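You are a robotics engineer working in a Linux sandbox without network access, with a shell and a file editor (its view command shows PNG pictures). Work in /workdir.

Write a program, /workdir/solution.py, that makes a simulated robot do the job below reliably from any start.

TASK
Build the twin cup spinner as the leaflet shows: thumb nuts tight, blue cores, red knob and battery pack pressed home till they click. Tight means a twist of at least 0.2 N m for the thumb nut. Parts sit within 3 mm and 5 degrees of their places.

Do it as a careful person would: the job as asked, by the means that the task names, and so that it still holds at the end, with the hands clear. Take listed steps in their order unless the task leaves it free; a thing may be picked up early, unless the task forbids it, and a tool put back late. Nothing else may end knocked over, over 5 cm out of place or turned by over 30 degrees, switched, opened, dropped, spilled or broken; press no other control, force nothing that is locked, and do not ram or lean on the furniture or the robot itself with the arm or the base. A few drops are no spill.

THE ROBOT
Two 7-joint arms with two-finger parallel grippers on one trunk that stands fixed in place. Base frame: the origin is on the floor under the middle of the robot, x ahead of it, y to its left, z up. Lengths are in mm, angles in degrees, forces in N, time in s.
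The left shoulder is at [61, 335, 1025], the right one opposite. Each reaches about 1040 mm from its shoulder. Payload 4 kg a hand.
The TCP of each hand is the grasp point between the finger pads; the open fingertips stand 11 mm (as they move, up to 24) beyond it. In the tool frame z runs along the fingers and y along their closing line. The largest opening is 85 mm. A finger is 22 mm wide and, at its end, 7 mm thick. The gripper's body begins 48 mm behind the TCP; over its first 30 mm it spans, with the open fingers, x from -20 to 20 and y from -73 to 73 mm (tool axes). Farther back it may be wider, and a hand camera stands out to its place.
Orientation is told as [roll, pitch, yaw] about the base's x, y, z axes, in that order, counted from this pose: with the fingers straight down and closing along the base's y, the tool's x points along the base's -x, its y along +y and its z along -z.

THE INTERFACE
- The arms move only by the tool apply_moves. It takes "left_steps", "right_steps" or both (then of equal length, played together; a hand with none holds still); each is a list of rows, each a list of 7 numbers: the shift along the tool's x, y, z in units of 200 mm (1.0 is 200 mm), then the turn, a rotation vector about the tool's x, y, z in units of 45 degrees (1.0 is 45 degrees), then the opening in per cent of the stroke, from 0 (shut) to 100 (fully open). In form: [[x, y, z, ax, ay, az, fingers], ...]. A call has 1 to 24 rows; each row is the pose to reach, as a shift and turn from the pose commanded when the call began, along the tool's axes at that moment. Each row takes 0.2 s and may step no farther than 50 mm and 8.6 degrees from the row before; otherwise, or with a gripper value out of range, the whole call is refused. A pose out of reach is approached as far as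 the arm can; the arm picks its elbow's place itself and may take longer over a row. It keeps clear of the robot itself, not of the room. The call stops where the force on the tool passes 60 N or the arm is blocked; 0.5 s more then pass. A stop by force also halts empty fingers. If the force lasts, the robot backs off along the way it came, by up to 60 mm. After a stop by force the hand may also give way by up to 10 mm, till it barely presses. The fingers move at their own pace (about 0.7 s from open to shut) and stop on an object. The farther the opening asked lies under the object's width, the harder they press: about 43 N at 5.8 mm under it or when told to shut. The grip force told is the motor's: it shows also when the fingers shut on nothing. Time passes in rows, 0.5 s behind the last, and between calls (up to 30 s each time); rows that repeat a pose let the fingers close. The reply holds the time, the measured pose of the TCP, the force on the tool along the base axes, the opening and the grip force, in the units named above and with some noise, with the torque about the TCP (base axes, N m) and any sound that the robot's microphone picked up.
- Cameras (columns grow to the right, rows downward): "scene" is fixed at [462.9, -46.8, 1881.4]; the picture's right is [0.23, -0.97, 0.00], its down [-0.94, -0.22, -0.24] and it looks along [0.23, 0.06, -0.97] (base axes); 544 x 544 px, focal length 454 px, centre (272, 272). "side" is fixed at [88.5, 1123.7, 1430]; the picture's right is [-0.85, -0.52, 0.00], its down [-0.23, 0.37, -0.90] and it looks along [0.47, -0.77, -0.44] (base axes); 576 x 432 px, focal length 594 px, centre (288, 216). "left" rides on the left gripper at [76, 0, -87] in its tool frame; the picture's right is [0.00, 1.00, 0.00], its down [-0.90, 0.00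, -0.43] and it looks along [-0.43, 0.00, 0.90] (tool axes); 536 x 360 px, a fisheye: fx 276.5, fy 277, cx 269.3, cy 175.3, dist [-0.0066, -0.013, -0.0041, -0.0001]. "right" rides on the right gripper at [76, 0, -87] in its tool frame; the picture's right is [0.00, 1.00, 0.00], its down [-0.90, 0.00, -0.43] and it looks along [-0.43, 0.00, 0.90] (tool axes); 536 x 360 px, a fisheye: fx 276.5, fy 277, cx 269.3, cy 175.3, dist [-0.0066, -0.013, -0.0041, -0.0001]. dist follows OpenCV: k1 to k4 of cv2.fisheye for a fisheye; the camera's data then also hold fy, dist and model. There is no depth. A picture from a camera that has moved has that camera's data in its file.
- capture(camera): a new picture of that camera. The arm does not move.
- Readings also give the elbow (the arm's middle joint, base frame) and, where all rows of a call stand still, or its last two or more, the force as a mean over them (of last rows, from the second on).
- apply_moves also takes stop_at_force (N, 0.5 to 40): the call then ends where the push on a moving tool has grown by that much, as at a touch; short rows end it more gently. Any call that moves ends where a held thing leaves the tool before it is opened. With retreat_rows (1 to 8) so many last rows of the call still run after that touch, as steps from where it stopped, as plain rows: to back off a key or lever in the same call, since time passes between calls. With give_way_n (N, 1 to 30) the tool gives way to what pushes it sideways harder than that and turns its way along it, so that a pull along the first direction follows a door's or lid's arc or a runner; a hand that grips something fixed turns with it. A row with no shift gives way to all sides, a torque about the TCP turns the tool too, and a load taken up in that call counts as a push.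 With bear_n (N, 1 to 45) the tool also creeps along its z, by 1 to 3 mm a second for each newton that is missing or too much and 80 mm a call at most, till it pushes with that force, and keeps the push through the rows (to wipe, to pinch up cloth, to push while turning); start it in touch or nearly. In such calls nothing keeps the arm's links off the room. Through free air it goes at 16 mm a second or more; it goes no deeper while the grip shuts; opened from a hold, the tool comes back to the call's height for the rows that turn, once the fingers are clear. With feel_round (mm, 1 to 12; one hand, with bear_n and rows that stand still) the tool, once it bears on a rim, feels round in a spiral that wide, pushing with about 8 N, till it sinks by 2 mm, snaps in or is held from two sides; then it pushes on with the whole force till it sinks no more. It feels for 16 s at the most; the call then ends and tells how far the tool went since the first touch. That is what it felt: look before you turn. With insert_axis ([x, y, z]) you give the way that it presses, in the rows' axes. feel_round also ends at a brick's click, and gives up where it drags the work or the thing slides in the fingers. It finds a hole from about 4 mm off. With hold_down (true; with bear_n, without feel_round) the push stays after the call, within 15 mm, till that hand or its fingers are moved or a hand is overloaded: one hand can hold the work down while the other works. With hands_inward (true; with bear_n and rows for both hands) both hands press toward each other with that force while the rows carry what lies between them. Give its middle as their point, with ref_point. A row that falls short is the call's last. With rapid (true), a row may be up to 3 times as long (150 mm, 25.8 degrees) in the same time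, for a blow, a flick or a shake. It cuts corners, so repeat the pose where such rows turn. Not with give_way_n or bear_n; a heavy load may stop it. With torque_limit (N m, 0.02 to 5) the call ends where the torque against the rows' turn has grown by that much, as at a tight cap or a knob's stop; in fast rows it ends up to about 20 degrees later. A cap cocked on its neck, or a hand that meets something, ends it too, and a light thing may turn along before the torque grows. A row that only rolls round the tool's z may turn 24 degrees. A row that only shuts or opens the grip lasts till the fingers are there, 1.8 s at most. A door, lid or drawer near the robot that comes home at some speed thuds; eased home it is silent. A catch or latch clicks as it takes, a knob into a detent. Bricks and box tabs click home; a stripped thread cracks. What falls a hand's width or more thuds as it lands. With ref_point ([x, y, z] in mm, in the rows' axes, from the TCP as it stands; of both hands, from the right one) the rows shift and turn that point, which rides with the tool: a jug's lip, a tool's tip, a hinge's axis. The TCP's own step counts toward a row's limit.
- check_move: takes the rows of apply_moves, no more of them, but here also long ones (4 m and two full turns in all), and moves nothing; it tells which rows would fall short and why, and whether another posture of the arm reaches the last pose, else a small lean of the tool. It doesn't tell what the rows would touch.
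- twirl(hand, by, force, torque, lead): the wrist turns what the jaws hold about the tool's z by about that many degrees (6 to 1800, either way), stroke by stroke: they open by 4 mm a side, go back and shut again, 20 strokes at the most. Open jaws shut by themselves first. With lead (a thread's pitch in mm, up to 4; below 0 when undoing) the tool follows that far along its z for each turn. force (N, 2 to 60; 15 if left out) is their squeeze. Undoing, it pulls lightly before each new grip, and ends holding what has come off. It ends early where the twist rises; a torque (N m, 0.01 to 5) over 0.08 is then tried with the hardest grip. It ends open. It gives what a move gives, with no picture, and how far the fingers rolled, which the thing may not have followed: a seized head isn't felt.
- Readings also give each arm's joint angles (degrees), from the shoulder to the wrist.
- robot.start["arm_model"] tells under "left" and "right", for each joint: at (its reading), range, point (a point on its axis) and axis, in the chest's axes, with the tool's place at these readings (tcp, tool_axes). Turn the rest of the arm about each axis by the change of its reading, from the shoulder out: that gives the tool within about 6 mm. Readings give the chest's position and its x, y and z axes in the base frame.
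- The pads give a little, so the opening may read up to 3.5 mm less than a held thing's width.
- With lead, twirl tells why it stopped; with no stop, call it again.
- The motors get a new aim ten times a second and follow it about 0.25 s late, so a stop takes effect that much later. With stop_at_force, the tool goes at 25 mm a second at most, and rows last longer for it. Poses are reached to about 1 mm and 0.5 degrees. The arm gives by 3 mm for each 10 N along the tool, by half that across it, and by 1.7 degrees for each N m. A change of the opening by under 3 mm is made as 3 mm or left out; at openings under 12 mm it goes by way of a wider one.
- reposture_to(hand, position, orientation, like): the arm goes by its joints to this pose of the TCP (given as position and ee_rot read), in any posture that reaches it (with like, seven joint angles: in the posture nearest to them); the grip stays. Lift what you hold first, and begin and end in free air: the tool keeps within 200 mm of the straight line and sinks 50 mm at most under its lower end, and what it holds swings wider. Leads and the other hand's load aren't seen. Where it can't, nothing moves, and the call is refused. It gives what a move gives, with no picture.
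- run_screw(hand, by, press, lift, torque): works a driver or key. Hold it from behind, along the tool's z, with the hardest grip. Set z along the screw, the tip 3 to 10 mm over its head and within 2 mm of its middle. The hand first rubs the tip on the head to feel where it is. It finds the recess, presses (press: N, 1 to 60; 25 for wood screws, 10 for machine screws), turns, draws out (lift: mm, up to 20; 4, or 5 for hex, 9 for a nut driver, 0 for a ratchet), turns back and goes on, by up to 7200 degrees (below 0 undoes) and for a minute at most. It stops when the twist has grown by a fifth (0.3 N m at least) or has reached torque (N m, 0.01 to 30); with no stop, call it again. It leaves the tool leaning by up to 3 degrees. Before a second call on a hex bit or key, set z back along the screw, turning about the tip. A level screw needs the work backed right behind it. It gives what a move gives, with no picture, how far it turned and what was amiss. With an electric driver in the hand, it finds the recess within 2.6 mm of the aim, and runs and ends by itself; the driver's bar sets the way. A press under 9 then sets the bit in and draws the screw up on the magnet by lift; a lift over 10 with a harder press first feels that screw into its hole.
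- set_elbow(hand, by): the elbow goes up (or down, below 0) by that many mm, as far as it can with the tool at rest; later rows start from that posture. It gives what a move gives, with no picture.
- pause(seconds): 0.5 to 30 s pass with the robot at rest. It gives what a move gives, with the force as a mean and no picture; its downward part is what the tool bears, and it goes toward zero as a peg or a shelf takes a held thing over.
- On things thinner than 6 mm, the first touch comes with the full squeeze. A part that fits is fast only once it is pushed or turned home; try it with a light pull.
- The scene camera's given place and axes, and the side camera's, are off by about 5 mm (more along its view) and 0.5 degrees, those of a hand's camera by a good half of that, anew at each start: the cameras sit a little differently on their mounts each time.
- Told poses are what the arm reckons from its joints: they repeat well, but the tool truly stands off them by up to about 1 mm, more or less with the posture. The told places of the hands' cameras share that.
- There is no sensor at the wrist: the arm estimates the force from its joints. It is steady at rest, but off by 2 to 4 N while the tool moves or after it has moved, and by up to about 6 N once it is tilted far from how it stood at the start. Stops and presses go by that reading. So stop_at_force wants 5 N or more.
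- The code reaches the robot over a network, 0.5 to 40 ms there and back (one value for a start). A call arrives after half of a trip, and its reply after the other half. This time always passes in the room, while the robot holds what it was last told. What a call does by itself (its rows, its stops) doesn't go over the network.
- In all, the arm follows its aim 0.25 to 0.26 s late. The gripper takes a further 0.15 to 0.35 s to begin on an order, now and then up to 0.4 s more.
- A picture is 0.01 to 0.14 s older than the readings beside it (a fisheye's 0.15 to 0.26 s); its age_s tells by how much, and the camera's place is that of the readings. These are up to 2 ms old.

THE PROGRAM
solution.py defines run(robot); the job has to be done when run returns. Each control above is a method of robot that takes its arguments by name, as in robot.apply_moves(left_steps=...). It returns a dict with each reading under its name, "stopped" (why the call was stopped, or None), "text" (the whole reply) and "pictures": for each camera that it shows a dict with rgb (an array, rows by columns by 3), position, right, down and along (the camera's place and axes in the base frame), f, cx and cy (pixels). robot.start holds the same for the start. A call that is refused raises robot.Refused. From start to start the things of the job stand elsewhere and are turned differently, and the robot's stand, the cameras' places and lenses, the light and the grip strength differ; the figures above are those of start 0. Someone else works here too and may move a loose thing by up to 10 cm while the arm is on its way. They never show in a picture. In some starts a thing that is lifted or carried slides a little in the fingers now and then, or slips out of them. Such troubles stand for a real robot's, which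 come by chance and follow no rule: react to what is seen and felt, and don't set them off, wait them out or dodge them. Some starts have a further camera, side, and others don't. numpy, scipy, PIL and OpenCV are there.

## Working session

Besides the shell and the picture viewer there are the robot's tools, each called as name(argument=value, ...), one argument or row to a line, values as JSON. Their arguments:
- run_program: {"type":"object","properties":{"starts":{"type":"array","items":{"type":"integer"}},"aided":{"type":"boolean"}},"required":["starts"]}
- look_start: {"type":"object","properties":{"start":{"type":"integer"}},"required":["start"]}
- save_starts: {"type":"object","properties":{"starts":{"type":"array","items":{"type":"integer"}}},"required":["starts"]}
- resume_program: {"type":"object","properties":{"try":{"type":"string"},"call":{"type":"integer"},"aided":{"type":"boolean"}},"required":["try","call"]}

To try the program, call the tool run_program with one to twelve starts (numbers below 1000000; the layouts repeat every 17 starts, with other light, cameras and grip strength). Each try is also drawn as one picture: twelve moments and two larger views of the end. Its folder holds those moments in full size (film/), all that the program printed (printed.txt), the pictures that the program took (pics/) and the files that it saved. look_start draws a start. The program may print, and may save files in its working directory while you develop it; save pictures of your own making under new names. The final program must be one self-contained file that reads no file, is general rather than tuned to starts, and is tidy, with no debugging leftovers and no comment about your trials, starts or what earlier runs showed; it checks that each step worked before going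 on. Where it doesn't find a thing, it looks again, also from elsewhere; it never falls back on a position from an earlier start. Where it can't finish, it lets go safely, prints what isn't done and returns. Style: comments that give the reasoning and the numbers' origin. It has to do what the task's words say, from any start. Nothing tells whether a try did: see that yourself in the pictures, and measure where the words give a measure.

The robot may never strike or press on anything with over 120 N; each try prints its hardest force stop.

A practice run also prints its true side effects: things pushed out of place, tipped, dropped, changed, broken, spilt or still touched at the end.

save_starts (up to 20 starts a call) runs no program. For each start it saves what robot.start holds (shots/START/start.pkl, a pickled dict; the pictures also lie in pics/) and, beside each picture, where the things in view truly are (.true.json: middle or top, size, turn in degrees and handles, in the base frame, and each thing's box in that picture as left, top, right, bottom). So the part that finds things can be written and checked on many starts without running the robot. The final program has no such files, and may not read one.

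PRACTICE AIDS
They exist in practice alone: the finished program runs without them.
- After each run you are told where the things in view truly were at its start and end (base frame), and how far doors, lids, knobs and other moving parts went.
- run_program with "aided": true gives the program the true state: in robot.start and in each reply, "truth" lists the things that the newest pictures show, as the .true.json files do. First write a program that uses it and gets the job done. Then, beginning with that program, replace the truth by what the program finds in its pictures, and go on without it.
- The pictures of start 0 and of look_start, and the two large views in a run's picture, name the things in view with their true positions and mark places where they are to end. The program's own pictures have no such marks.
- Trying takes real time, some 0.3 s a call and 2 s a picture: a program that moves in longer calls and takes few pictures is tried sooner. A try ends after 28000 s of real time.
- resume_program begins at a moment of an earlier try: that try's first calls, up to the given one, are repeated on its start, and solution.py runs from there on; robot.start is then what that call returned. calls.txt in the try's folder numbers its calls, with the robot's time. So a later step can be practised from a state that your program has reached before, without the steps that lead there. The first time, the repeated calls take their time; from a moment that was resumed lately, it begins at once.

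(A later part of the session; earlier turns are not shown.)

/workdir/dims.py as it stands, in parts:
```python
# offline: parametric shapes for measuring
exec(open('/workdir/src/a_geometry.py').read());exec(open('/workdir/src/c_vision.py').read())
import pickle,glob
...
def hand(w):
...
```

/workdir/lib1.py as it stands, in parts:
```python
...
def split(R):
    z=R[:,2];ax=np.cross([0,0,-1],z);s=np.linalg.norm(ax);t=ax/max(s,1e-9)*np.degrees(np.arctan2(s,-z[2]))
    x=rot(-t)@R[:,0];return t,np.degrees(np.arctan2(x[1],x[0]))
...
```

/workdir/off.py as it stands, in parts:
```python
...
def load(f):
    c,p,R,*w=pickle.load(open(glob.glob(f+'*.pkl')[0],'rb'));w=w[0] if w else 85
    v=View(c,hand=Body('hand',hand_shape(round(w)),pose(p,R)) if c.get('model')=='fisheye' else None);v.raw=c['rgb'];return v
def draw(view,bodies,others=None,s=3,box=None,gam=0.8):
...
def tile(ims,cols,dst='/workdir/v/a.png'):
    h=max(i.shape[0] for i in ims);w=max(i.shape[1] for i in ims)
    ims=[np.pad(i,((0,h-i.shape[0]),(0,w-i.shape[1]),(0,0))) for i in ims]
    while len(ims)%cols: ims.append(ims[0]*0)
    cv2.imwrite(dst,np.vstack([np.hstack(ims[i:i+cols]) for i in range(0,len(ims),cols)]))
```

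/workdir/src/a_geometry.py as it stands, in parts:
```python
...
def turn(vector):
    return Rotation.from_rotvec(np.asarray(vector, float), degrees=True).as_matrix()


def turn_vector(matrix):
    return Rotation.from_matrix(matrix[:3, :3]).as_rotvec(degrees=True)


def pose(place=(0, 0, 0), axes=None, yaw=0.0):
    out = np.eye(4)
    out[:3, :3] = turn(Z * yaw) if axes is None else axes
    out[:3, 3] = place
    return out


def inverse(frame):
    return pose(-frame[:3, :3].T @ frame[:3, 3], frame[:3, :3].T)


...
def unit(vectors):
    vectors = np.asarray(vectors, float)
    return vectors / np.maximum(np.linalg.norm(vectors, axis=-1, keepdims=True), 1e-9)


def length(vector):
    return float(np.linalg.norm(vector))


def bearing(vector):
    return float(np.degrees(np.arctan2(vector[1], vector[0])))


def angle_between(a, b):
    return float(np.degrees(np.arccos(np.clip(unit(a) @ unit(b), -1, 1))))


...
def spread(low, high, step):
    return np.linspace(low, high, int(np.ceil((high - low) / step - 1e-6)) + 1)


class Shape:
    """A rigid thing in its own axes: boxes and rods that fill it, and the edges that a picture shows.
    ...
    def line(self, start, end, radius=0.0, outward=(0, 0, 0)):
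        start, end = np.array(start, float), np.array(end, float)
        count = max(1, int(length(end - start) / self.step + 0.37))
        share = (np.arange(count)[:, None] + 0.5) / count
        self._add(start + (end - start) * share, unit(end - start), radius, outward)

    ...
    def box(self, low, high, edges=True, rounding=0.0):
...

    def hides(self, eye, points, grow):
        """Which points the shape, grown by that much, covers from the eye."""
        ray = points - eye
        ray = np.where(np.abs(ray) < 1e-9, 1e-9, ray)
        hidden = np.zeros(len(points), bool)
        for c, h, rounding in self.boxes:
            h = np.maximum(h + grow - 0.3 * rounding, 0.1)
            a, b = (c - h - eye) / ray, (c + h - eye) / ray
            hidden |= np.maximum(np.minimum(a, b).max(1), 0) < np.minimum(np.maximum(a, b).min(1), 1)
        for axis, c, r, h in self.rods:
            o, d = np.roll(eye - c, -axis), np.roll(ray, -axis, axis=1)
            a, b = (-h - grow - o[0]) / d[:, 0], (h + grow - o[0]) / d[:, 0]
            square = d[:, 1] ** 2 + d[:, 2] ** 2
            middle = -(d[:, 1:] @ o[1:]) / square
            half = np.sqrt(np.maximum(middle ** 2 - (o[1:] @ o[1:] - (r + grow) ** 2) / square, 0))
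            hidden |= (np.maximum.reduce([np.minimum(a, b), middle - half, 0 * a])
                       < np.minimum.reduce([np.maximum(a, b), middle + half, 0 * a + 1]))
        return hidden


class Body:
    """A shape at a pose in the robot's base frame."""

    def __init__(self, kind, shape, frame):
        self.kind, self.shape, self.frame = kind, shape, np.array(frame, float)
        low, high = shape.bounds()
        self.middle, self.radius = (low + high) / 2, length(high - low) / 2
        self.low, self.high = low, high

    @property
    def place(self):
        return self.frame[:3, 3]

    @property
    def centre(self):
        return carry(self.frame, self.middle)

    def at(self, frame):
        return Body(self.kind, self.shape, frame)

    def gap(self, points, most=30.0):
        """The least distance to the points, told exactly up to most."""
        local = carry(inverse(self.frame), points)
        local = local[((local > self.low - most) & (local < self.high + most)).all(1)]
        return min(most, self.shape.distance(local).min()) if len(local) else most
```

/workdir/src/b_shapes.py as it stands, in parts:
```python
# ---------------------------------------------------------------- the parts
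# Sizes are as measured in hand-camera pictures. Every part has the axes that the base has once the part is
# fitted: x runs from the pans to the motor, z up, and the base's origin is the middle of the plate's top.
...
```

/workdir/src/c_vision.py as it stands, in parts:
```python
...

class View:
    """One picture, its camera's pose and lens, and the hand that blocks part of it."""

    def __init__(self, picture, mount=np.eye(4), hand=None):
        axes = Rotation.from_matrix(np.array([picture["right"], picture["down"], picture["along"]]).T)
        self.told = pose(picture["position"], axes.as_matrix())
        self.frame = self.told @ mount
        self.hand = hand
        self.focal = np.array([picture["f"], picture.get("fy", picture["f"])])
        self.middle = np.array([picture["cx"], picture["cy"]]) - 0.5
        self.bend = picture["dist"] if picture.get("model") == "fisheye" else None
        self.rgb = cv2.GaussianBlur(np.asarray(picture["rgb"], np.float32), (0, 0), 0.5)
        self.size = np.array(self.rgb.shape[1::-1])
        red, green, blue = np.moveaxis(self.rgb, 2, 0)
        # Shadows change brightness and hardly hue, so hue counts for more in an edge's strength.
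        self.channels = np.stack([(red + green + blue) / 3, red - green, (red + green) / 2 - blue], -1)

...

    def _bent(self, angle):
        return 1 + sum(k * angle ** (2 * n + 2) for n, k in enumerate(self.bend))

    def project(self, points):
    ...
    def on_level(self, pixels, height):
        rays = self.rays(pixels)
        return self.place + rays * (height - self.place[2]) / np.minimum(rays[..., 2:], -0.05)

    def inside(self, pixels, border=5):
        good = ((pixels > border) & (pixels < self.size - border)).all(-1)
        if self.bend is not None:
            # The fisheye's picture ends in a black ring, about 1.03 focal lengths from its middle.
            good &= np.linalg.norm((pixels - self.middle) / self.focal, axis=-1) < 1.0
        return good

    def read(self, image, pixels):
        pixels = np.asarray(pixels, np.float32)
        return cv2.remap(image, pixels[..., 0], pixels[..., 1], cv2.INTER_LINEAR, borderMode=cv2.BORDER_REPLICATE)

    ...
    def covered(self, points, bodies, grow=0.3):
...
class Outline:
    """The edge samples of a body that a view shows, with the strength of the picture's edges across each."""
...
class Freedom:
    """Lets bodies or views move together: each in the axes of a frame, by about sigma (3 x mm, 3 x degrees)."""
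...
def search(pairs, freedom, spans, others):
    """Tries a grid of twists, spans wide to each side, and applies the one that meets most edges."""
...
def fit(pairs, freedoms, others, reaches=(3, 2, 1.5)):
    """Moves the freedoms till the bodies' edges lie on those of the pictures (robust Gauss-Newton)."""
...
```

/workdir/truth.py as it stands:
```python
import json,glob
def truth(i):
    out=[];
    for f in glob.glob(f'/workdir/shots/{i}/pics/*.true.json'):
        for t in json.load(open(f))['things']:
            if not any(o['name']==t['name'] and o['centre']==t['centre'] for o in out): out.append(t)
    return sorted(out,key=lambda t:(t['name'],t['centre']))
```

View /workdir/v/a.png

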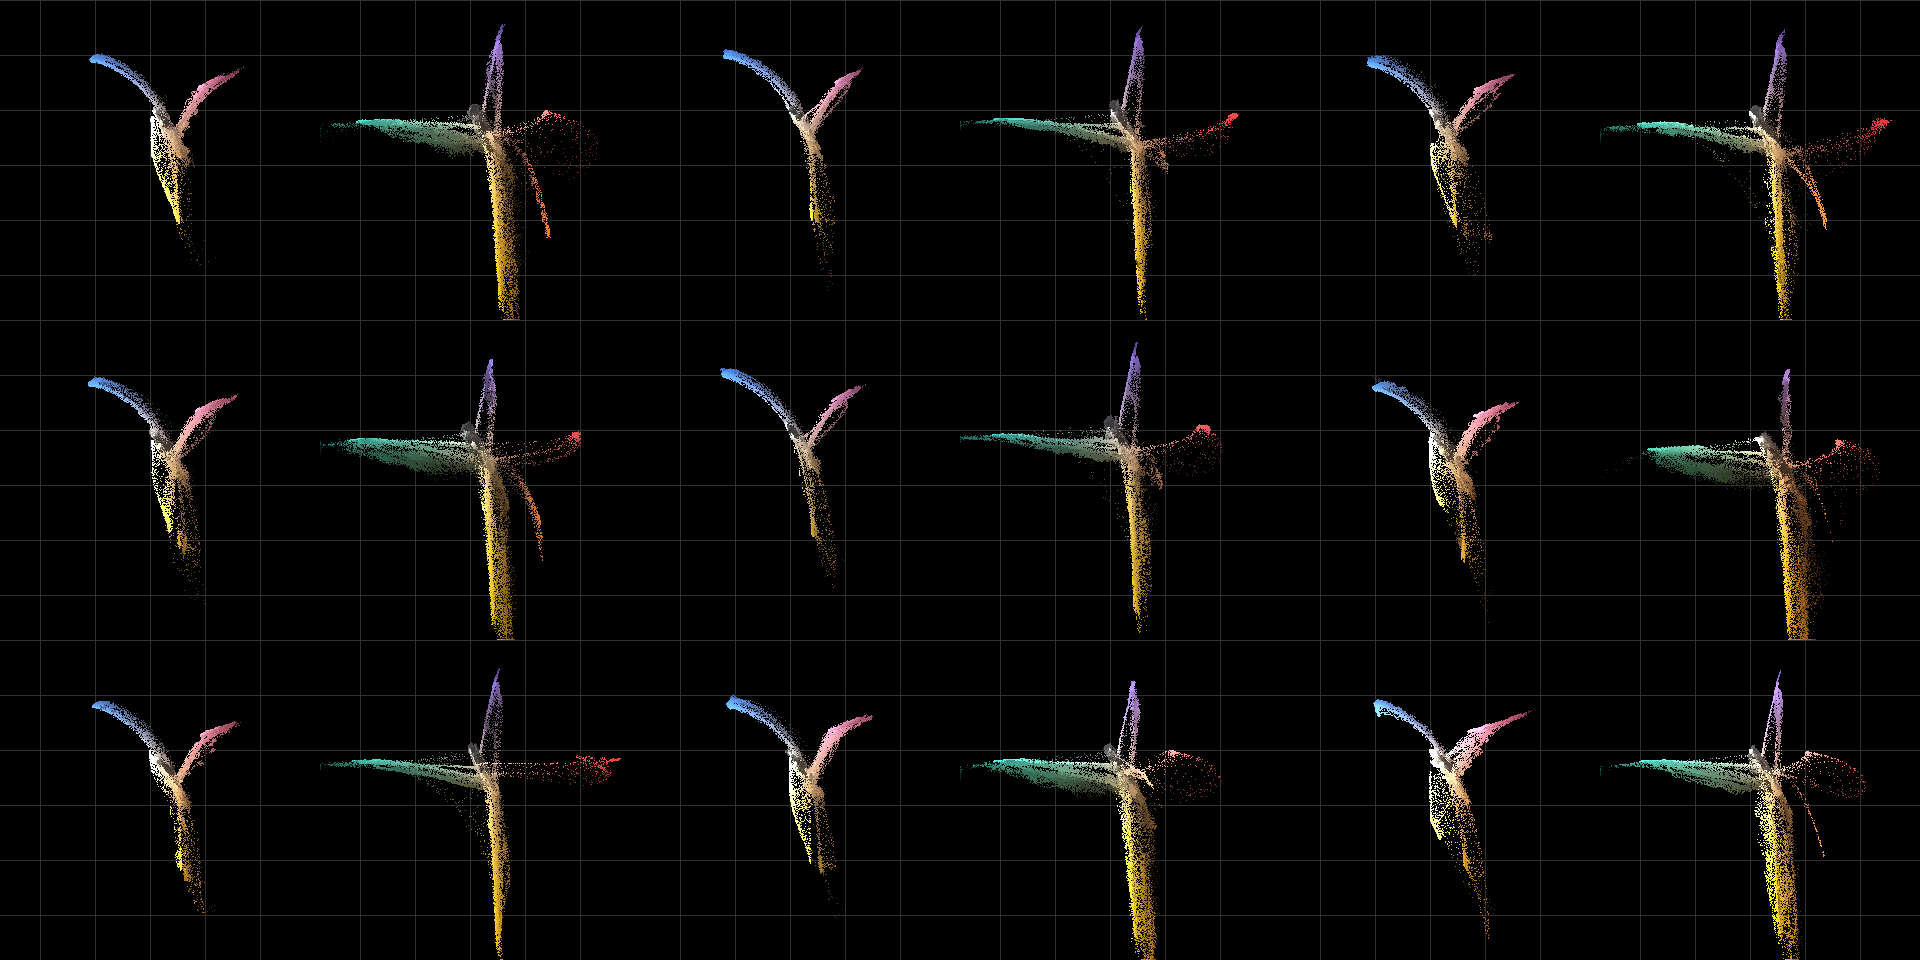

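```bash
cd /workdir && cat > c2.py <<'E'
from off import *
ims=[]
for k in range(17):
    s=pickle.load(open(f'shots/{k}/start.pkl','rb'));v=View(s['pictures']['scene'])
    yy,xx=np.meshgrid(np.arange(950,-950,-4.),np.arange(1300,400,-4.))
    im=v.read(v.rgb,v.project(np.stack([xx,yy,0*xx+740],-1)))[:,:,::-1].astype(np.uint8).copy()
    for y in (-700,-600,-500,0,500): cv2.line(im,(int((950-y)/4),0),(int((950-y)/4),8),(0,0,255))
    cv2.line(im,(0,200),(8,200),(0,0,255));cv2.putText(im,str(k),(5,20),0,.7,(0,255,255),2);ims.append(im)
tile(ims,4)
E
python3 c2.py
```

```text
(no output)
```

View /workdir/v/a.png

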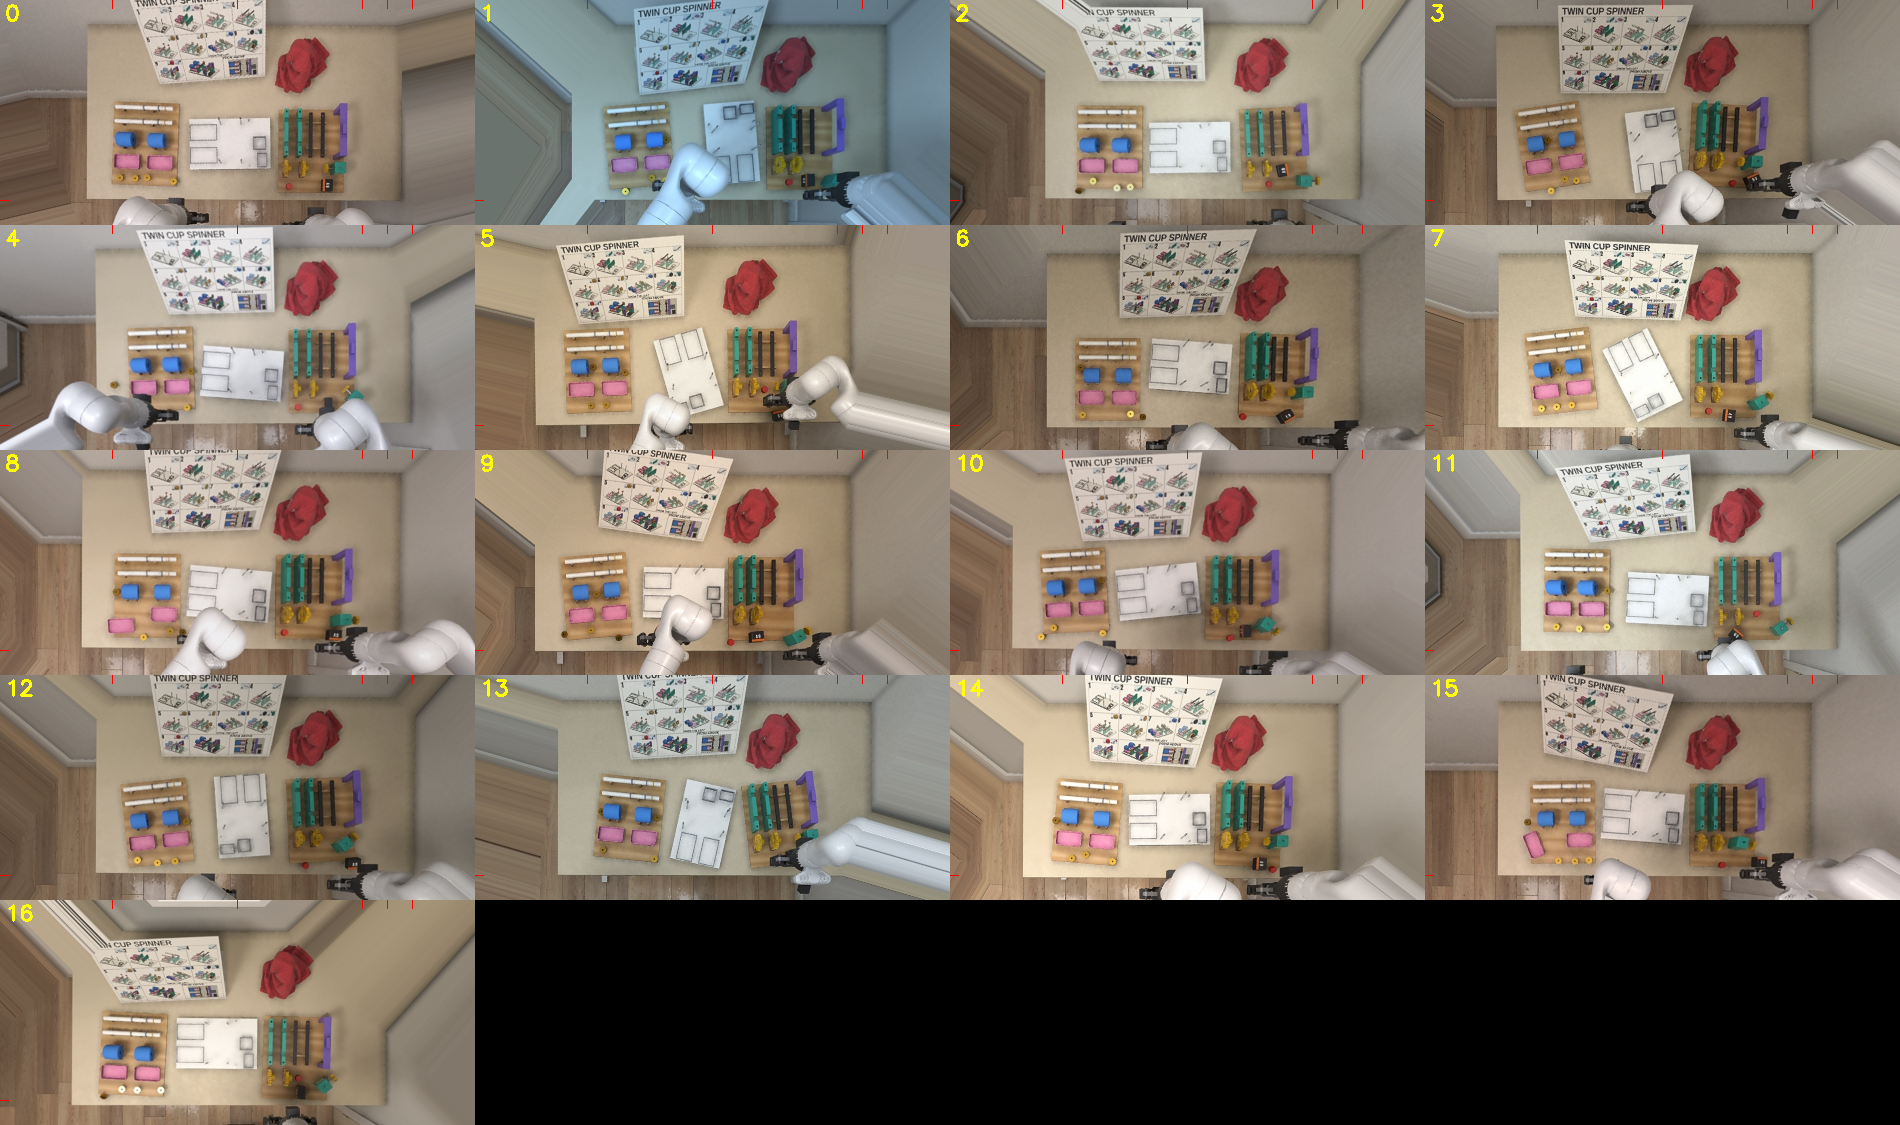

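```bash
cd /workdir
cat > c1.py <<'E'
from off import *
g=np.stack(np.meshgrid(np.arange(520,950,5.),np.arange(-560,560,5.),[740.]),-1).reshape(-1,3)
for k in (0,1,5,8):
    out=[]
    for n in range(1,10):
        v=load(f'/workdir/runs/007_start{k}/0{n}') if n<9 else View(pickle.load(open(f'shots/{k}/start.pkl','rb'))['pictures']['scene'])
        px=v.project(g);ok=v.inside(px)&(unit(g-v.place)[:,2]<-.55)
        rgb=v.read(cv2.GaussianBlur(v.rgb,(0,0),1),px[ok][None])[0]+6;rgb=rgb[rgb.mean(1)>90]
        c=np.log(rgb[:,[0,2]]/rgb[:,1:2])
        cnt=(np.abs(c[::10,None]-c[None,::3]).max(2)<.02).sum(1);ref=c[::10][cnt.argmax()];sel=np.abs(c-ref).max(1)<.025
        out.append('%.2f %.2f %3.0f %2.0f%%'%(*c[sel].mean(0),np.median(rgb[sel].mean(1)),100*sel.mean()))
    print(k,' | '.join(out))
E
python3 c1.py
```

```text
0 0.11 -0.13 170 32% | 0.11 -0.14 148 38% | 0.11 -0.14 155 42% | 0.10 -0.13 159 45% | 0.09 -0.16 170 35% | 0.10 -0.16 172 46% | 0.10 -0.16 188 39% | 0.10 -0.16 188 43% | 0.11 -0.15 170 44%
1 0.04 -0.09 192 48% | 0.05 -0.10 168 44% | 0.04 -0.09 158 42% | 0.04 -0.09 165 50% | 0.03 -0.01 238 30% | 0.09 -0.13 172 43% | 0.09 -0.13 164 37% | 0.03 -0.02 193 44% | -0.15 0.01 155 37%
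5 0.03 -0.06 231 33% | 0.12 -0.21 191 35% | 0.12 -0.21 179 34% | 0.12 -0.21 201 44% | 0.18 -0.24 148 41% | 0.19 -0.24 139 45% | 0.18 -0.23 178 35% | 0.11 -0.10 191 42% | 0.11 -0.21 170 32%
8 0.00 -0.00 260 25% | 0.12 -0.16 187 38% | 0.12 -0.16 168 39% | 0.11 -0.15 191 41% | 0.09 -0.15 199 32% | 0.09 -0.16 198 42% | 0.09 -0.15 199 36% | 0.09 -0.15 196 43% | 0.11 -0.15 172 34%
```

```bash
cd /workdir && python3 - <<'E'
s=open('src/a_geometry.py').read()
a=s.index("    def hides(self");b=s.index("class Body:")
s=s[:a]+'''    def hides(self, eye, points, grow):
        """Which points the shape, grown by that much, covers from the eye (one for all, or one for each)."""
        ray = np.ascontiguousarray((points - eye).T, np.float32)
        ray[np.abs(ray) < 1e-6] = 1e-6
        eye = np.ascontiguousarray(np.atleast_2d(eye).T, np.float32)
        hidden = np.zeros(len(points), bool)
        for c, h, rounding in self.boxes:
            middle = (np.float32(c[:, None]) - eye) / ray
            half = np.float32(np.maximum(h + grow - 0.3 * rounding, 0.1)[:, None]) / np.abs(ray)
            hidden |= np.maximum((middle - half).max(0), 0) < np.minimum((middle + half).min(0), 1)
        for axis, c, r, h in self.rods:
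            o, i, j = np.float32(c[:, None]) - eye, (axis + 1) % 3, (axis + 2) % 3
            level, depth = o[axis] / ray[axis], float(h + grow) / np.abs(ray[axis])
            square = ray[i] ** 2 + ray[j] ** 2
            middle = (ray[i] * o[i] + ray[j] * o[j]) / square
            miss = (ray[i] * o[j] - ray[j] * o[i]) ** 2 / square
            half = np.sqrt(np.maximum(float(r + grow) ** 2 - miss, 0) / square)
            hidden |= (np.maximum(np.maximum(level - depth, middle - half), 0)
                       < np.minimum(np.minimum(level + depth, middle + half), 1))
        return hidden


'''+s[b:]
open('src/a_geometry.py','w').write(s)
s=open('src/c_vision.py').read()
s=s.replace('''class View:
''','''# Colour classes by the logarithms of red over green and blue over green, and by brightness. Each camera's cast is
# taken out first, so that the table top reads TABLE_TINT. The limits run midway between the parts' measured hues.
TABLE_TINT = np.array([0.09, -0.16])
COLOURS = {
    "blue": lambda r, b, light: (r < -0.15) & (b > 0.22),
    "teal": lambda r, b, light: (r < -0.22) & (b < 0.12),
    "purple": lambda r, b, light: (b > 0.24) & (r > -0.12) & (b > r + 0.02),
    "pink": lambda r, b, light: (r > 0.16) & (b > 0.3 * r - 0.1) & (b < 0.8 * r) & (b > 0),
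    "red": lambda r, b, light: (r > 0.42) & (b < 0.08 * r) & (b > -0.55 * r),
    "orange": lambda r, b, light: (r > 0.42) & (b < -0.7 * r) & (b > -1.9 * r) & (light > 70),
    "gold": lambda r, b, light: (r > -0.07) & (b < -0.22 - 1.65 * r) & (light > 30) | (light > 215) & (b < -4 * r - 0.1),
    "black": lambda r, b, light: (light < 88) & (np.abs(r) < 0.17) & (np.abs(b) < 0.17),
    "white": lambda r, b, light: (light > 105) & (np.abs(r) < 0.12) & (np.abs(b - r * 0.3) < 0.105) | (light > 246),
    "wood": lambda r, b, light: (r > 0.17) & (r < 0.45) & (b < -0.22) & (b > -0.22 - 1.65 * r),
    "table": lambda r, b, light: (light > 70) & (np.abs(r - 0.08) < 0.08) & (np.abs(b + 0.17) < 0.07),
}


class View:
''',1)
s=s.replace("def __init__(self, picture, mount=np.eye(4), hand=None):","def __init__(self, picture, mount=np.eye(4), hand=None, cast=(0.0, 0.0)):")
s=s.replace("        self.hand = hand\n","        self.hand, self.cast = hand, cast\n")
s=s.replace('''    def _bent(self''','''    def hues(self):
        smooth = cv2.GaussianBlur(self.rgb, (0, 0), 0.7) + 6
        return np.log(smooth[..., ::2] / smooth[..., 1:2])

    def coloured(self, *names):
        red, blue = np.moveaxis(self.hues() - self.cast, 2, 0)
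        return np.any([COLOURS[name](red, blue, self.channels[..., 0]) for name in names], axis=0)

    def table_hues(self):
        """The hues at an even grid over the table. Its top lies midway between the white plate and the wood."""
        grid = np.stack(np.meshgrid(spread(520, 940, 8), spread(-540, 540, 8), [TABLE_TOP]), -1).reshape(-1, 3)
        pixels = self.project(grid)
        column, row = np.rint(pixels[self.inside(pixels) & (unit(grid - self.place)[:, 2] < -0.5)]).astype(int).T
        hues = self.hues()[row, column][self.channels[row, column, 0] > 90]
        return hues[np.abs(hues - np.median(hues, axis=0)).max(1) < 0.3] if len(hues) else hues

    def _bent(self''',1)
open('src/c_vision.py','w').write(s)
E
cat > src/d_finding.py <<'E'


# ---------------------------------------------------------------- finding parts

CHANCE = np.random.default_rng(0)
UPRIGHT, ON_BACK, ON_FRONT, ON_LEFT, ON_RIGHT, UPSIDE_DOWN = (
    turn(v) for v in (0 * X, -90 * Y, 90 * Y, -90 * X, 90 * X, 180 * X))


def patch(low, high):
    shape = Shape()
    shape.box(low, high, False)
    return shape


class Look:
    """What tells a kind of part: its colour, a mark that shows which way it lies, and the ways it can lie."""

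    def __init__(self, colour, count, rests, cradle=0.0, mark=None):
        self.colour, self.count, self.rests, self.cradle, self.mark = colour, count, rests, cradle, mark


# The first rest is the usual one; cradle is how high the tray's cradles hold a part's lowest point.
LOOKS = {
    "plate": Look("white", 1, [UPRIGHT]),
    "core": Look("blue", 2, [UPRIGHT, ON_BACK, ON_FRONT], 15.5),
    "pan": Look("pink", 2, [UPRIGHT, UPSIDE_DOWN, ON_LEFT]),
    "guard": Look("purple", 1, [UPRIGHT, ON_BACK]),
    "block": Look("teal", 2, [UPRIGHT, ON_BACK]),
    "motor": Look("teal", 1, [UPRIGHT, ON_BACK, ON_LEFT, ON_RIGHT], 0, ("gold", patch([-54, -15, 37], [-43, 15, 67]))),
    "arbor": Look("white", 2, [UPRIGHT], 11.5, ("gold", patch([79, -11, -11], [87, 11, 11]))),
    "gear": Look("gold", 2, [UPRIGHT, ON_BACK, ON_FRONT], 16.2),
    "bar": Look("black", 2, [UPRIGHT, ON_BACK], 10.0),
    "battery": Look("black", 1, [UPRIGHT, ON_BACK, ON_FRONT, ON_LEFT, ON_RIGHT, UPSIDE_DOWN], 0,
                    ("orange", patch([15, -24, 30], [16.5, 24, 40]))),
    "knob": Look("red", 1, [UPRIGHT, ON_BACK]),
    "nut": Look("gold", 4, [UPRIGHT, ON_BACK]),
    "tray": Look("wood", 2, [UPRIGHT]),
}


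class Rays:
    """Sample rays through the pixels of a colour (worth more than 0) and through those around them (less)."""

    def __init__(self, kind, views, known, near, reach, count=900):
        look, rows = LOOKS[kind], []
        for view in views:
            own = view.coloured(look.colour)
            mark = view.coloured(look.mark[0]) if look.mark else np.zeros_like(own)
            # The pixels of another part may lie in front of this one, so they count less than bare ground.
            ground = view.coloured("table", "white" if kind == "tray" else "wood")
            close = cv2.dilate(own.astype(np.uint8), np.ones((19, 19))) > 0
            step = 1 if kind in ("nut", "knob") else 2
            row, column = np.array(np.nonzero(close[::step, ::step])) * step
            pixels = np.stack([column, row], 1)
            ends = view.on_level(pixels, TABLE_TOP - 10)
            rays = unit(ends - view.place)
            keep = view.inside(pixels) & (rays[:, 2] < -0.45) & (ends[:, 0] > 460) & (ends[:, 0] < 1000)
            keep &= np.linalg.norm(np.cross(rays, near - view.place), axis=1) < reach
            keep[keep] = ~view.covered(ends[keep], known, 1.5)
            if view.hand is not None:
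                keep[keep] = ~view.covered(ends[keep], [view.hand], 2.5)
            worth = np.where(own, 1.0, np.where(ground, -1.0, -0.1 if kind == "tray" else -0.4))[row, column]
            rows.append(np.column_stack([np.tile(view.place, (len(ends), 1)), ends, worth, mark[row, column]])[keep])
        rows = np.vstack(rows)
        marks = rows[rows[:, 7] > 0]
        self.marks = marks[CHANCE.permutation(len(marks))[:80]]
        self.mark_worth = 3.0 * len(marks) / max(len(self.marks), 1)
        # Rays of the colour itself are the rarer ones and tell more, so up to half of the sample goes to them.
        parts = [part.copy() for part in (rows[rows[:, 6] > 0], rows[rows[:, 6] <= 0])]
        for part in parts:
            part[:, 6] *= max(len(part) / (count // 2), 1)
        self.rows = np.vstack([part[CHANCE.permutation(len(part))[:count // 2]] for part in parts])
        self.kind = kind

    def score(self, axes, places, stride=1):
        def hits(shape, rows):
            eyes, ends = (np.matmul(rows[None, :, k:k + 3] - places[:, None], axes).reshape(-1, 3) for k in (0, 3))
            return shape.hides(eyes, ends, 0.0).reshape(len(places), -1)

        rows = self.rows[::stride]
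        total = hits(SHAPES[self.kind], rows) @ rows[:, 6] * stride
        if len(self.marks):
            total += hits(LOOKS[self.kind].mark[1], self.marks).sum(1) * self.mark_worth
        return total


def guesses(kind, views, known, near, reach, rests, loose):
    """The poses that cover most of a part's colour, best first, by random trials and their refinement.

    A part that is not loose stands level; a loose one may also lean on something.
    """
    model = Body(kind, SHAPES[kind], np.eye(4))
    rays = Rays(kind, views, known, near, reach + model.radius)
    seeds = rays.rows[rays.rows[:, 6] > 0]
    if len(seeds) < 20:
        return []
    count, lines, brood = 500 + 300 * len(rests), 8, 16
    rest = np.array(rests)[CHANCE.integers(len(rests), size=count)]
    axes = turn(np.outer(CHANCE.uniform(0, 360, count), Z)) @ rest
    floors = [0.0] if kind in ("plate", "tray") else [0.0, TRAY_THICKNESS, TRAY_THICKNESS + LOOKS[kind].cradle]
    heights = TABLE_TOP + CHANCE.choice(floors, count) + np.abs(rest[:, 2]) @ (model.high - model.middle)
    seeds = seeds[CHANCE.integers(len(seeds), size=count)]
    centres = seeds[:, :3] + (seeds[:, 3:6] - seeds[:, :3]) * ((heights - seeds[:, 2]) / (seeds[:, 5] - seeds[:, 2]))[:, None]

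    def rated(axes, centres, stride=1):
        far = np.linalg.norm((centres - near)[:, :2], axis=1) > reach
        return rays.score(axes, centres - axes @ model.middle, stride) - 1e6 * far

    best = np.argsort(-rated(axes, centres, 3))[:lines]
    axes, centres = axes[best], centres[best]
    for size in np.geomspace(0.3 * model.radius + 2, 0.7, 12):
        wobble = CHANCE.normal(size=(lines, brood, 6)) * size * CHANCE.choice([0.15, 1], (lines, brood, 6))
        wobble[:, 0] = 0
        wobble *= [1, 1, 0.3 * (len(floors) > 1), 0.7 * loose, 0.7 * loose, 1]
        new_axes = turn(np.degrees(wobble[..., 3:].reshape(-1, 3)) / model.radius) @ np.repeat(axes, brood, 0)
        new_centres = (centres[:, None] + wobble[..., :3]).reshape(-1, 3)
        scores = rated(new_axes, new_centres)
        best = scores.reshape(lines, brood).argmax(1) + brood * np.arange(lines)
        axes, centres, scores = new_axes[best], new_centres[best], scores[best]
    return [(scores[n], model.at(pose(centres[n] - axes[n] @ model.middle, axes[n])))
            for n in np.argsort(-scores) if scores[n] > 0]


def support(body, views, others):
    """How well the views bear a body out: the share of its visible edges that they show."""
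    outlines = [Outline(view, body, others, 1.5) for view in views]
    return sum(o.support() * (len(o.points) + 3) for o in outlines) / (sum(len(o.points) for o in outlines) + 12)


def refine(bodies, views, others, sigma, reaches=(4, 3, 2, 1.5), spans=None):
    """Fits bodies that move as one to the views; sigma is in the robot's axes, about the first body's centre."""
    freedom = Freedom(sigma, bodies, [pose(bodies[0].centre)] * len(bodies))
    pairs = [(view, body) for view in views for body in bodies]
    if spans is not None:
        search(pairs, freedom, spans, others + bodies)
    fit(pairs, [freedom], others + bodies, reaches)


def levelled(body):
    """The body with its steepest axis set upright."""
    axes = body.frame[:3, :3]
    axis = np.abs(axes[2]).argmax()
    up = axes[:, axis] * np.sign(axes[2, axis])
    level = turn(unit(np.cross(up, Z)) * angle_between(up, Z)) @ axes
    return body.at(pose(body.centre - level @ body.middle, level))


def find(kind, views, known, near=(700, 0, TABLE_TOP), reach=700, anyhow=False):
    """The likeliest part of a kind that the known bodies don't account for, and its support; else None."""
    small = kind in ("nut", "knob", "battery", "motor", "pan")
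    rests = LOOKS[kind].rests if anyhow or kind == "battery" else [UPRIGHT]
    loose = anyhow or small
    found, tried = [], []
    options = guesses(kind, views, known, np.array(near, float), reach, rests, loose)
    for score, body in options:
        if len(tried) == 3 or any(np.abs(body.frame - frame)[:3, :3].max() < 0.2 and
                                  length(body.place - frame[:3, 3]) < 8 for frame in tried):
            continue
        tried.append(body.frame.copy())
        lean = 8 if loose else 0.01
        refine([body], views, known, [5, 5, 4, lean, lean, 5])
        found.append((support(body, views, known) + 0.6 * score / options[0][0], body))
    if not found:
        return None, 0.0
    body = max(found, key=lambda pair: pair[0])[1]
    return body, support(body, views, known)
E
cat > t1.py <<'E'
from off import *
from truth import truth
import sys,time
def survey(k):
    V={h:[load(f'runs/007_start{k}/0{n}') for n in ns] for h,ns in (('l',(1,2,3,4)),('r',(5,6,7,8)))}
    for h,vs in V.items():
        cast=np.median(np.vstack([v.table_hues() for v in vs]),axis=0)-TABLE_TINT
        m=Freedom([2.5,2.5,2.5,.3,.3,.3],vs,[v.frame for v in vs]);pp=[(v,Body('fingers',v.hand.shape,v.hand.frame)) for v in vs]
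        search(pp,m,[7,7,6,0,0,0],[]);m.total*=1;fit(pp,[m],[])
        for v in vs: v.cast=cast
        print(h,cast,m.total,[round(Outline(v,b,[],2).support(),2) for v,b in pp])
    return V
if __name__=='__main__':
  for k in map(int,sys.argv[1:]):
    V=survey(k);vs=V['l']+V['r'];known=[]
    for kind,look in LOOKS.items():
        for n in range(look.count):
            t=time.time();b,s=find(kind,vs,known)
            if b is None: print(kind,'none');continue
            known.append(b);print(kind,b.centre,'yaw %.1f tilt %.1f sup %.2f t %.1f'%(bearing(b.frame[:3,0]),angle_between(b.frame[:3,2],Z),s,time.time()-t))
    tile([draw(vs[i],known,None,1.7) for i in (0,1,4,5)],2)
E
python3 t1.py 5
```

```text
l [ 0.02 -0.04] [-3.56 -0.27  6.11  0.04 -0.03  0.23] [0.84, 0.78, 0.91, 0.65]
r [ 0.09 -0.07] [ 0.54 -0.13  1.8   0.03  0.16  0.17] [0.86, 0.91, 0.88, 0.41]
plate [696.66 103.63 746.77] yaw -164.7 tilt 0.0 sup 0.68 t 0.5
core [717.27 402.93 790.91] yaw -88.6 tilt 0.0 sup 0.67 t 0.5
core [713.76 523.6  791.12] yaw -88.4 tilt 0.0 sup 0.80 t 0.5
pan [637.99 397.44 754.92] yaw 91.6 tilt 3.9 sup 0.78 t 0.6
pan [633.77 527.   754.15] yaw 93.1 tilt 0.4 sup 0.74 t 0.6
guard [ 764.92 -284.46  801.94] yaw 90.0 tilt 0.0 sup 0.77 t 0.6
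block [765.14 -82.82 772.75] yaw 89.8 tilt 0.0 sup 0.46 t 0.6
block [ 763.41 -129.99  780.24] yaw 89.9 tilt 0.0 sup 0.67 t 0.5
motor [ 628.17 -262.84  791.44] yaw -90.6 tilt 0.2 sup 0.68 t 0.5
arbor [913.5  372.39 750.62] yaw 93.7 tilt 0.0 sup 0.42 t 0.6
arbor [790.57 465.1  771.63] yaw -88.3 tilt 0.0 sup 0.70 t 0.6
gear [ 629.14 -151.4   796.65] yaw -86.8 tilt 0.0 sup 0.53 t 0.4
gear [628.45 -94.53 792.84] yaw -87.7 tilt 0.0 sup 0.44 t 0.4
bar [496.04  35.65 750.02] yaw 0.6 tilt 0.0 sup 0.36 t 0.6
bar [ 763.89 -226.57  763.59] yaw -90.0 tilt 0.0 sup 0.61 t 0.7
battery [ 517.31 -249.12  759.64] yaw 174.6 tilt 106.7 sup 0.46 t 0.7
knob [ 937.42 -116.32  756.62] yaw -85.1 tilt 28.5 sup 0.33 t 0.4
nut [570.61 430.5  752.29] yaw 22.2 tilt 7.5 sup 0.69 t 0.5
nut [720.79 480.11 755.26] yaw 42.6 tilt 17.7 sup 0.64 t 0.5
nut [699.45 352.58 753.87] yaw 93.6 tilt 8.5 sup 0.67 t 0.5
nut [568.82 490.79 752.72] yaw -47.2 tilt 6.3 sup 0.79 t 0.6
tray [ 703.92 -184.98  742.72] yaw 180.0 tilt 0.0 sup 0.59 t 0.7
tray [710.88 463.34 743.39] yaw 1.7 tilt 0.0 sup 0.70 t 0.7
```

```bash
cd /workdir && python3 - <<'E'
s=open('src/d_finding.py').read()
s=s.replace("""        def hits(shape, rows):
            eyes, ends = (np.matmul(rows[None, :, k:k + 3] - places[:, None], axes).reshape(-1, 3) for k in (0, 3))
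            return shape.hides(eyes, ends, 0.0).reshape(len(places), -1)

        rows = self.rows[::stride]
        total = hits(SHAPES[self.kind], rows) @ rows[:, 6] * stride
""","""        def hits(shape, rows, grow=0.0):
            eyes, ends = (np.matmul(rows[None, :, k:k + 3] - places[:, None], axes).reshape(-1, 3) for k in (0, 3))
            return shape.hides(eyes, ends, grow).reshape(len(places), -1)

        # The colour has to end where the part does: what spills over its outline belongs to something larger.
        rows = self.rows[::stride]
        inner, own = hits(SHAPES[self.kind], rows), rows[:, 6] > 0
        spill = hits(SHAPES[self.kind], rows[own], 6.0) & ~inner[:, own]
        total = (inner @ rows[:, 6] - 0.5 * spill @ rows[own, 6]) * stride
""")
s=s.replace("(ends[:, 0] > 460) & (ends[:, 0] < 1000)","view.over(known[0], pixels)")
s=s.replace("keep[keep] = ~view.covered(ends[keep], known, 1.5)","keep[keep] = ~view.covered(ends[keep], [b for b in known if b.kind in LOOKS and b.kind != \"tray\"], 1.5)")
s=s.replace("""view.over(known[0], pixels)""","""(ends[:, 0] < WORK_DEPTH + 60)
            keep &= view.on_level(pixels, TABLE_TOP)[:, 0] > front""")
s=s.replace("""        look, rows = LOOKS[kind], []
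""","""        look, rows = LOOKS[kind], []
        front = next(body.place[0] for body in known if body.kind == "table")
""")
s=s.replace("far = np.linalg.norm((centres - near)[:, :2], axis=1) > reach","far = (np.linalg.norm((centres - near)[:, :2], axis=1) > reach) | (centres[:, 0] > WORK_DEPTH)")
s=s.replace("CHANCE = np","WORK_DEPTH = 930.0  # Beyond this x no hand gets down to the table; the leaflet stands there.\nCHANCE = np")
s+='''

def find_table(views):
    """The table as a body, its origin on the front edge: there the top's colour gives way to the floor's."""
    xs = spread(400, 580, 2)
    grid = np.stack(np.meshgrid(xs, spread(-500, 500, 10), [TABLE_TOP]), -1)[:, :, 0]
    votes = np.zeros(len(xs))
    for view in views:
        pixels = view.project(grid)
        seen = view.inside(pixels)
        if view.hand is not None:
            seen &= ~view.covered(grid.reshape(-1, 3), [view.hand], 3).reshape(seen.shape)
        light = view.read(view.channels, pixels)[..., 0] * view.read(np.float32(view.coloured("table")), pixels)
        votes[3:-3] += ((light[:, 6:] - light[:, :-6]) * (seen[:, 6:] & seen[:, :-6])).sum(0)
    return Body("table", patch([0, -900, -40], [700, 900, 0]), pose([xs[votes.argmax()], 0, TABLE_TOP]))


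def find_base(views, known):
    """The plate and what stands on it. The plate's outline fits either way round; the fittings tell which."""
    plate, _ = find("plate", views, known)
    if plate is None:
        return [], 0.0
    options = []
    for yaw in (0, 180):
        frame = pose([*plate.place[:2], TABLE_TOP + PLATE_THICKNESS], yaw=bearing(plate.frame[:3, 0]) + yaw)
        work = [Body(kind, SHAPES[kind], frame) for kind in ("plate", "base")]
        refine(work, views, known, [5, 5, 0.5, 0, 0, 3], spans=[5, 5, 0, 0, 0, 2])
        options.append((work, support(work[1], views, known + work)))
    return max(options, key=lambda pair: pair[1])


def calibrate(cameras, groups, known):
    """Fits each hand camera's seat on its mount, with the hand's own pads and groups of bodies on the table.

    The pads fix the camera's place in the tool, and the things seen from several places fix its axes.
    """
    pairs, freedoms = [], []
    for views in cameras:
        mount = Freedom([2.5, 2.5, 2.5, 0.3, 0.3, 0.3], views, [view.frame for view in views])
        errors = [inverse(view.told) @ view.frame for view in views]
        mount.total = np.concatenate([errors[0][:3, 3], turn_vector(errors[0])])
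        freedoms.append(mount)
        for view in views:
            # The arm's own error moves hand and camera together, differently in each posture.
            pads = Body("fingers", view.hand.shape, view.hand.frame)
            freedoms.append(Freedom([0.5, 0.5, 0.5, 0.06, 0.06, 0.08], [view, pads], [pads.frame] * 2))
            pairs += [(view, body) for body in [pads] + sum(groups, [])]
    for group in groups:
        rise = 0.3 if group[0].kind == "plate" else 3
        freedoms.append(Freedom([5, 5, rise, 0, 0, 3], group, [pose(group[0].centre)] * len(group)))
    before = [[view.frame for view in views] for views in cameras]
    fit(pairs, freedoms, known, (5, 4, 3, 2, 2, 1.5))
    mounts = [pose(f.total[:3], turn(f.total[3:])) for f in freedoms if f.sigma[0] == 2.5]
    return mounts
'''
s=s.replace("    before = [[view.frame for view in views] for views in cameras]\n","")
open('src/d_finding.py','w').write(s)
E
cat > t1.py <<'E'
from off import *
from truth import truth
import sys,time
def survey(k):
    V={h:[load(f'runs/007_start{k}/0{n}') for n in ns] for h,ns in (('l',(1,2,3,4)),('r',(5,6,7,8)))}
    for h,vs in V.items():
        cast=np.median(np.vstack([v.table_hues() for v in vs]),axis=0)-TABLE_TINT
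        m=Freedom([2.5,2.5,2.5,.3,.3,.3],vs,[v.frame for v in vs]);pp=[(v,Body('fingers',v.hand.shape,v.hand.frame)) for v in vs]
        search(pp,m,[7,7,6,0,0,0],[]);fit(pp,[m],[])
        for v in vs: v.cast=cast
        print(h,cast,m.total,end=' ')
    return V
if __name__=='__main__':
  for k in map(int,sys.argv[1:]):
    V=survey(k);vs=V['l']+V['r'];known=[find_table(vs)];t=time.time()
    work,s=find_base(vs,known);known+=work;print('\ntable',known[0].place[0],'base',work[0].place,bearing(work[0].frame[:3,0]),s)
    M=calibrate([V['l'],V['r']],[work],known);print([(m[:3,3],turn_vector(m)) for m in M],work[0].place,support(work[1],vs,known),time.time()-t)
    T=truth(k)
    for kind,look in LOOKS.items():
        if kind=='plate': continue
        out=kind
        for n in range(look.count):
            b,s=find(kind,vs,known)
            if b is None: out+=' none';continue
            known.append(b);tt=[np.array(x['centre'])-b.centre for x in T if kind in x['name'].split()[-1]]
            e=min(tt,key=length) if tt else None
            out+=' | %s yaw %.0f tilt %.0f sup %.2f'%(('err %.0f %.0f %.0f'%tuple(e)) if tt and length(e)<15 else b.centre.round(),bearing(b.frame[:3,0]),angle_between(b.frame[:3,2],Z),s)
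        print(out)
    tile([draw(vs[i],known,None,1.7) for i in (0,1,4,5)],2)
E
python3 t1.py 0 5
```

```text
l [0.01 0.03] [ 1.81 -2.11  2.48  0.07  0.06 -0.01] r [0.   0.01] [ 0.59 -0.46 -0.49  0.   -0.03 -0.06] 
table 502.0 base [720.07  39.85 756.48] -88.88755580986448 0.6653345290735881
[(array([ 2.02, -2.48,  2.53]), array([-0.19, -0.06, -0.05])), (array([ 1.01, -0.97,  0.01]), array([-0.22, -0.28, -0.13]))] [719.09  40.58 756.64] 0.8356382101541272 1.634901523590088
core | err -1 -0 1 yaw -92 tilt 0 sup 0.80 | err -0 -0 1 yaw -92 tilt 0 sup 0.75
pan | err -1 -2 2 yaw 88 tilt 4 sup 0.83 | err -1 0 1 yaw 88 tilt 4 sup 0.85
guard | err -1 -1 0 yaw -90 tilt 0 sup 0.82
block | err -1 -1 0 yaw 90 tilt 0 sup 0.87 | err -1 -1 0 yaw -90 tilt 0 sup 0.86
motor | err -1 -1 -0 yaw -90 tilt 0 sup 0.83
arbor | err -0 -1 -1 yaw -92 tilt 0 sup 0.75 | err -3 -5 5 yaw -92 tilt 0 sup 0.76
gear | err -1 -1 -0 yaw -89 tilt 0 sup 0.62 | err -1 -1 0 yaw -90 tilt 0 sup 0.71
bar | err -1 -1 0 yaw 90 tilt 0 sup 0.85 | err -1 -1 1 yaw 90 tilt 0 sup 0.80
battery | [ 556. -340.  765.] yaw -11 tilt 90 sup 0.83
knob | [ 931. -187.  759.] yaw -88 tilt 29 sup 0.43
nut | [579. 412. 755.] yaw -155 tilt 3 sup 0.74 | [582. 365. 760.] yaw 9 tilt 8 sup 0.67 | [569. 260. 752.] yaw -98 tilt 5 sup 0.67 | err 1 -5 6 yaw -118 tilt 20 sup 0.73
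tray | [ 693. -282.  743.] yaw -180 tilt 0 sup 0.77 | [718. 378. 743.] yaw -2 tilt 0 sup 0.77
l [ 0.02 -0.04] [-3.56 -0.27  6.11  0.04 -0.03  0.23] r [ 0.09 -0.07] [ 0.54 -0.13  1.8   0.03  0.16  0.17] 
table 498.0 base [694.27 102.27 755.86] -164.68146866933267 0.6658860228487622
[(array([-3.81, -0.6 ,  6.23]), array([-0.07,  0.12,  0.25])), (array([ 0.02, -0.4 ,  1.98]), array([-0.05,  0.33,  0.02]))] [693.84 101.34 756.11] 0.8246312714438501 1.547034740447998
core | err -0 -1 2 yaw -88 tilt 0 sup 0.74 | err -1 -1 1 yaw -88 tilt 0 sup 0.84
pan | err -1 -2 2 yaw -88 tilt 5 sup 0.80 | err -0 1 -0 yaw -88 tilt 2 sup 0.74
guard | err -0 -0 -1 yaw 90 tilt 0 sup 0.84
block | err -1 -0 -1 yaw 90 tilt 0 sup 0.81 | err -1 0 -0 yaw -90 tilt 0 sup 0.87
motor | err -1 -0 -1 yaw -90 tilt 0 sup 0.76
arbor | err -0 4 -1 yaw -88 tilt 0 sup 0.70 | [913. 225. 762.] yaw -86 tilt 0 sup 0.40
gear | err -1 0 -1 yaw -89 tilt 0 sup 0.66 | err -1 1 -0 yaw -89 tilt 0 sup 0.65
bar | err -1 -0 -0 yaw -90 tilt 0 sup 0.74 | err -1 -0 -1 yaw 90 tilt 0 sup 0.77
battery | [ 522. -250.  760.] yaw -179 tilt 82 sup 0.58
knob | [ 626. -197.  756.] yaw -104 tilt 3 sup 0.81
nut | [571. 429. 753.] yaw -133 tilt 0 sup 0.77 | err -1 -1 -0 yaw 8 tilt 12 sup 0.67 | [699. 352. 753.] yaw -179 tilt 1 sup 0.75 | [568. 494. 747.] yaw 79 tilt 23 sup 0.75
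tray | [ 703. -185.  744.] yaw -180 tilt 0 sup 0.73 | [ 703. -185.  744.] yaw 0 tilt 0 sup 0.73
```

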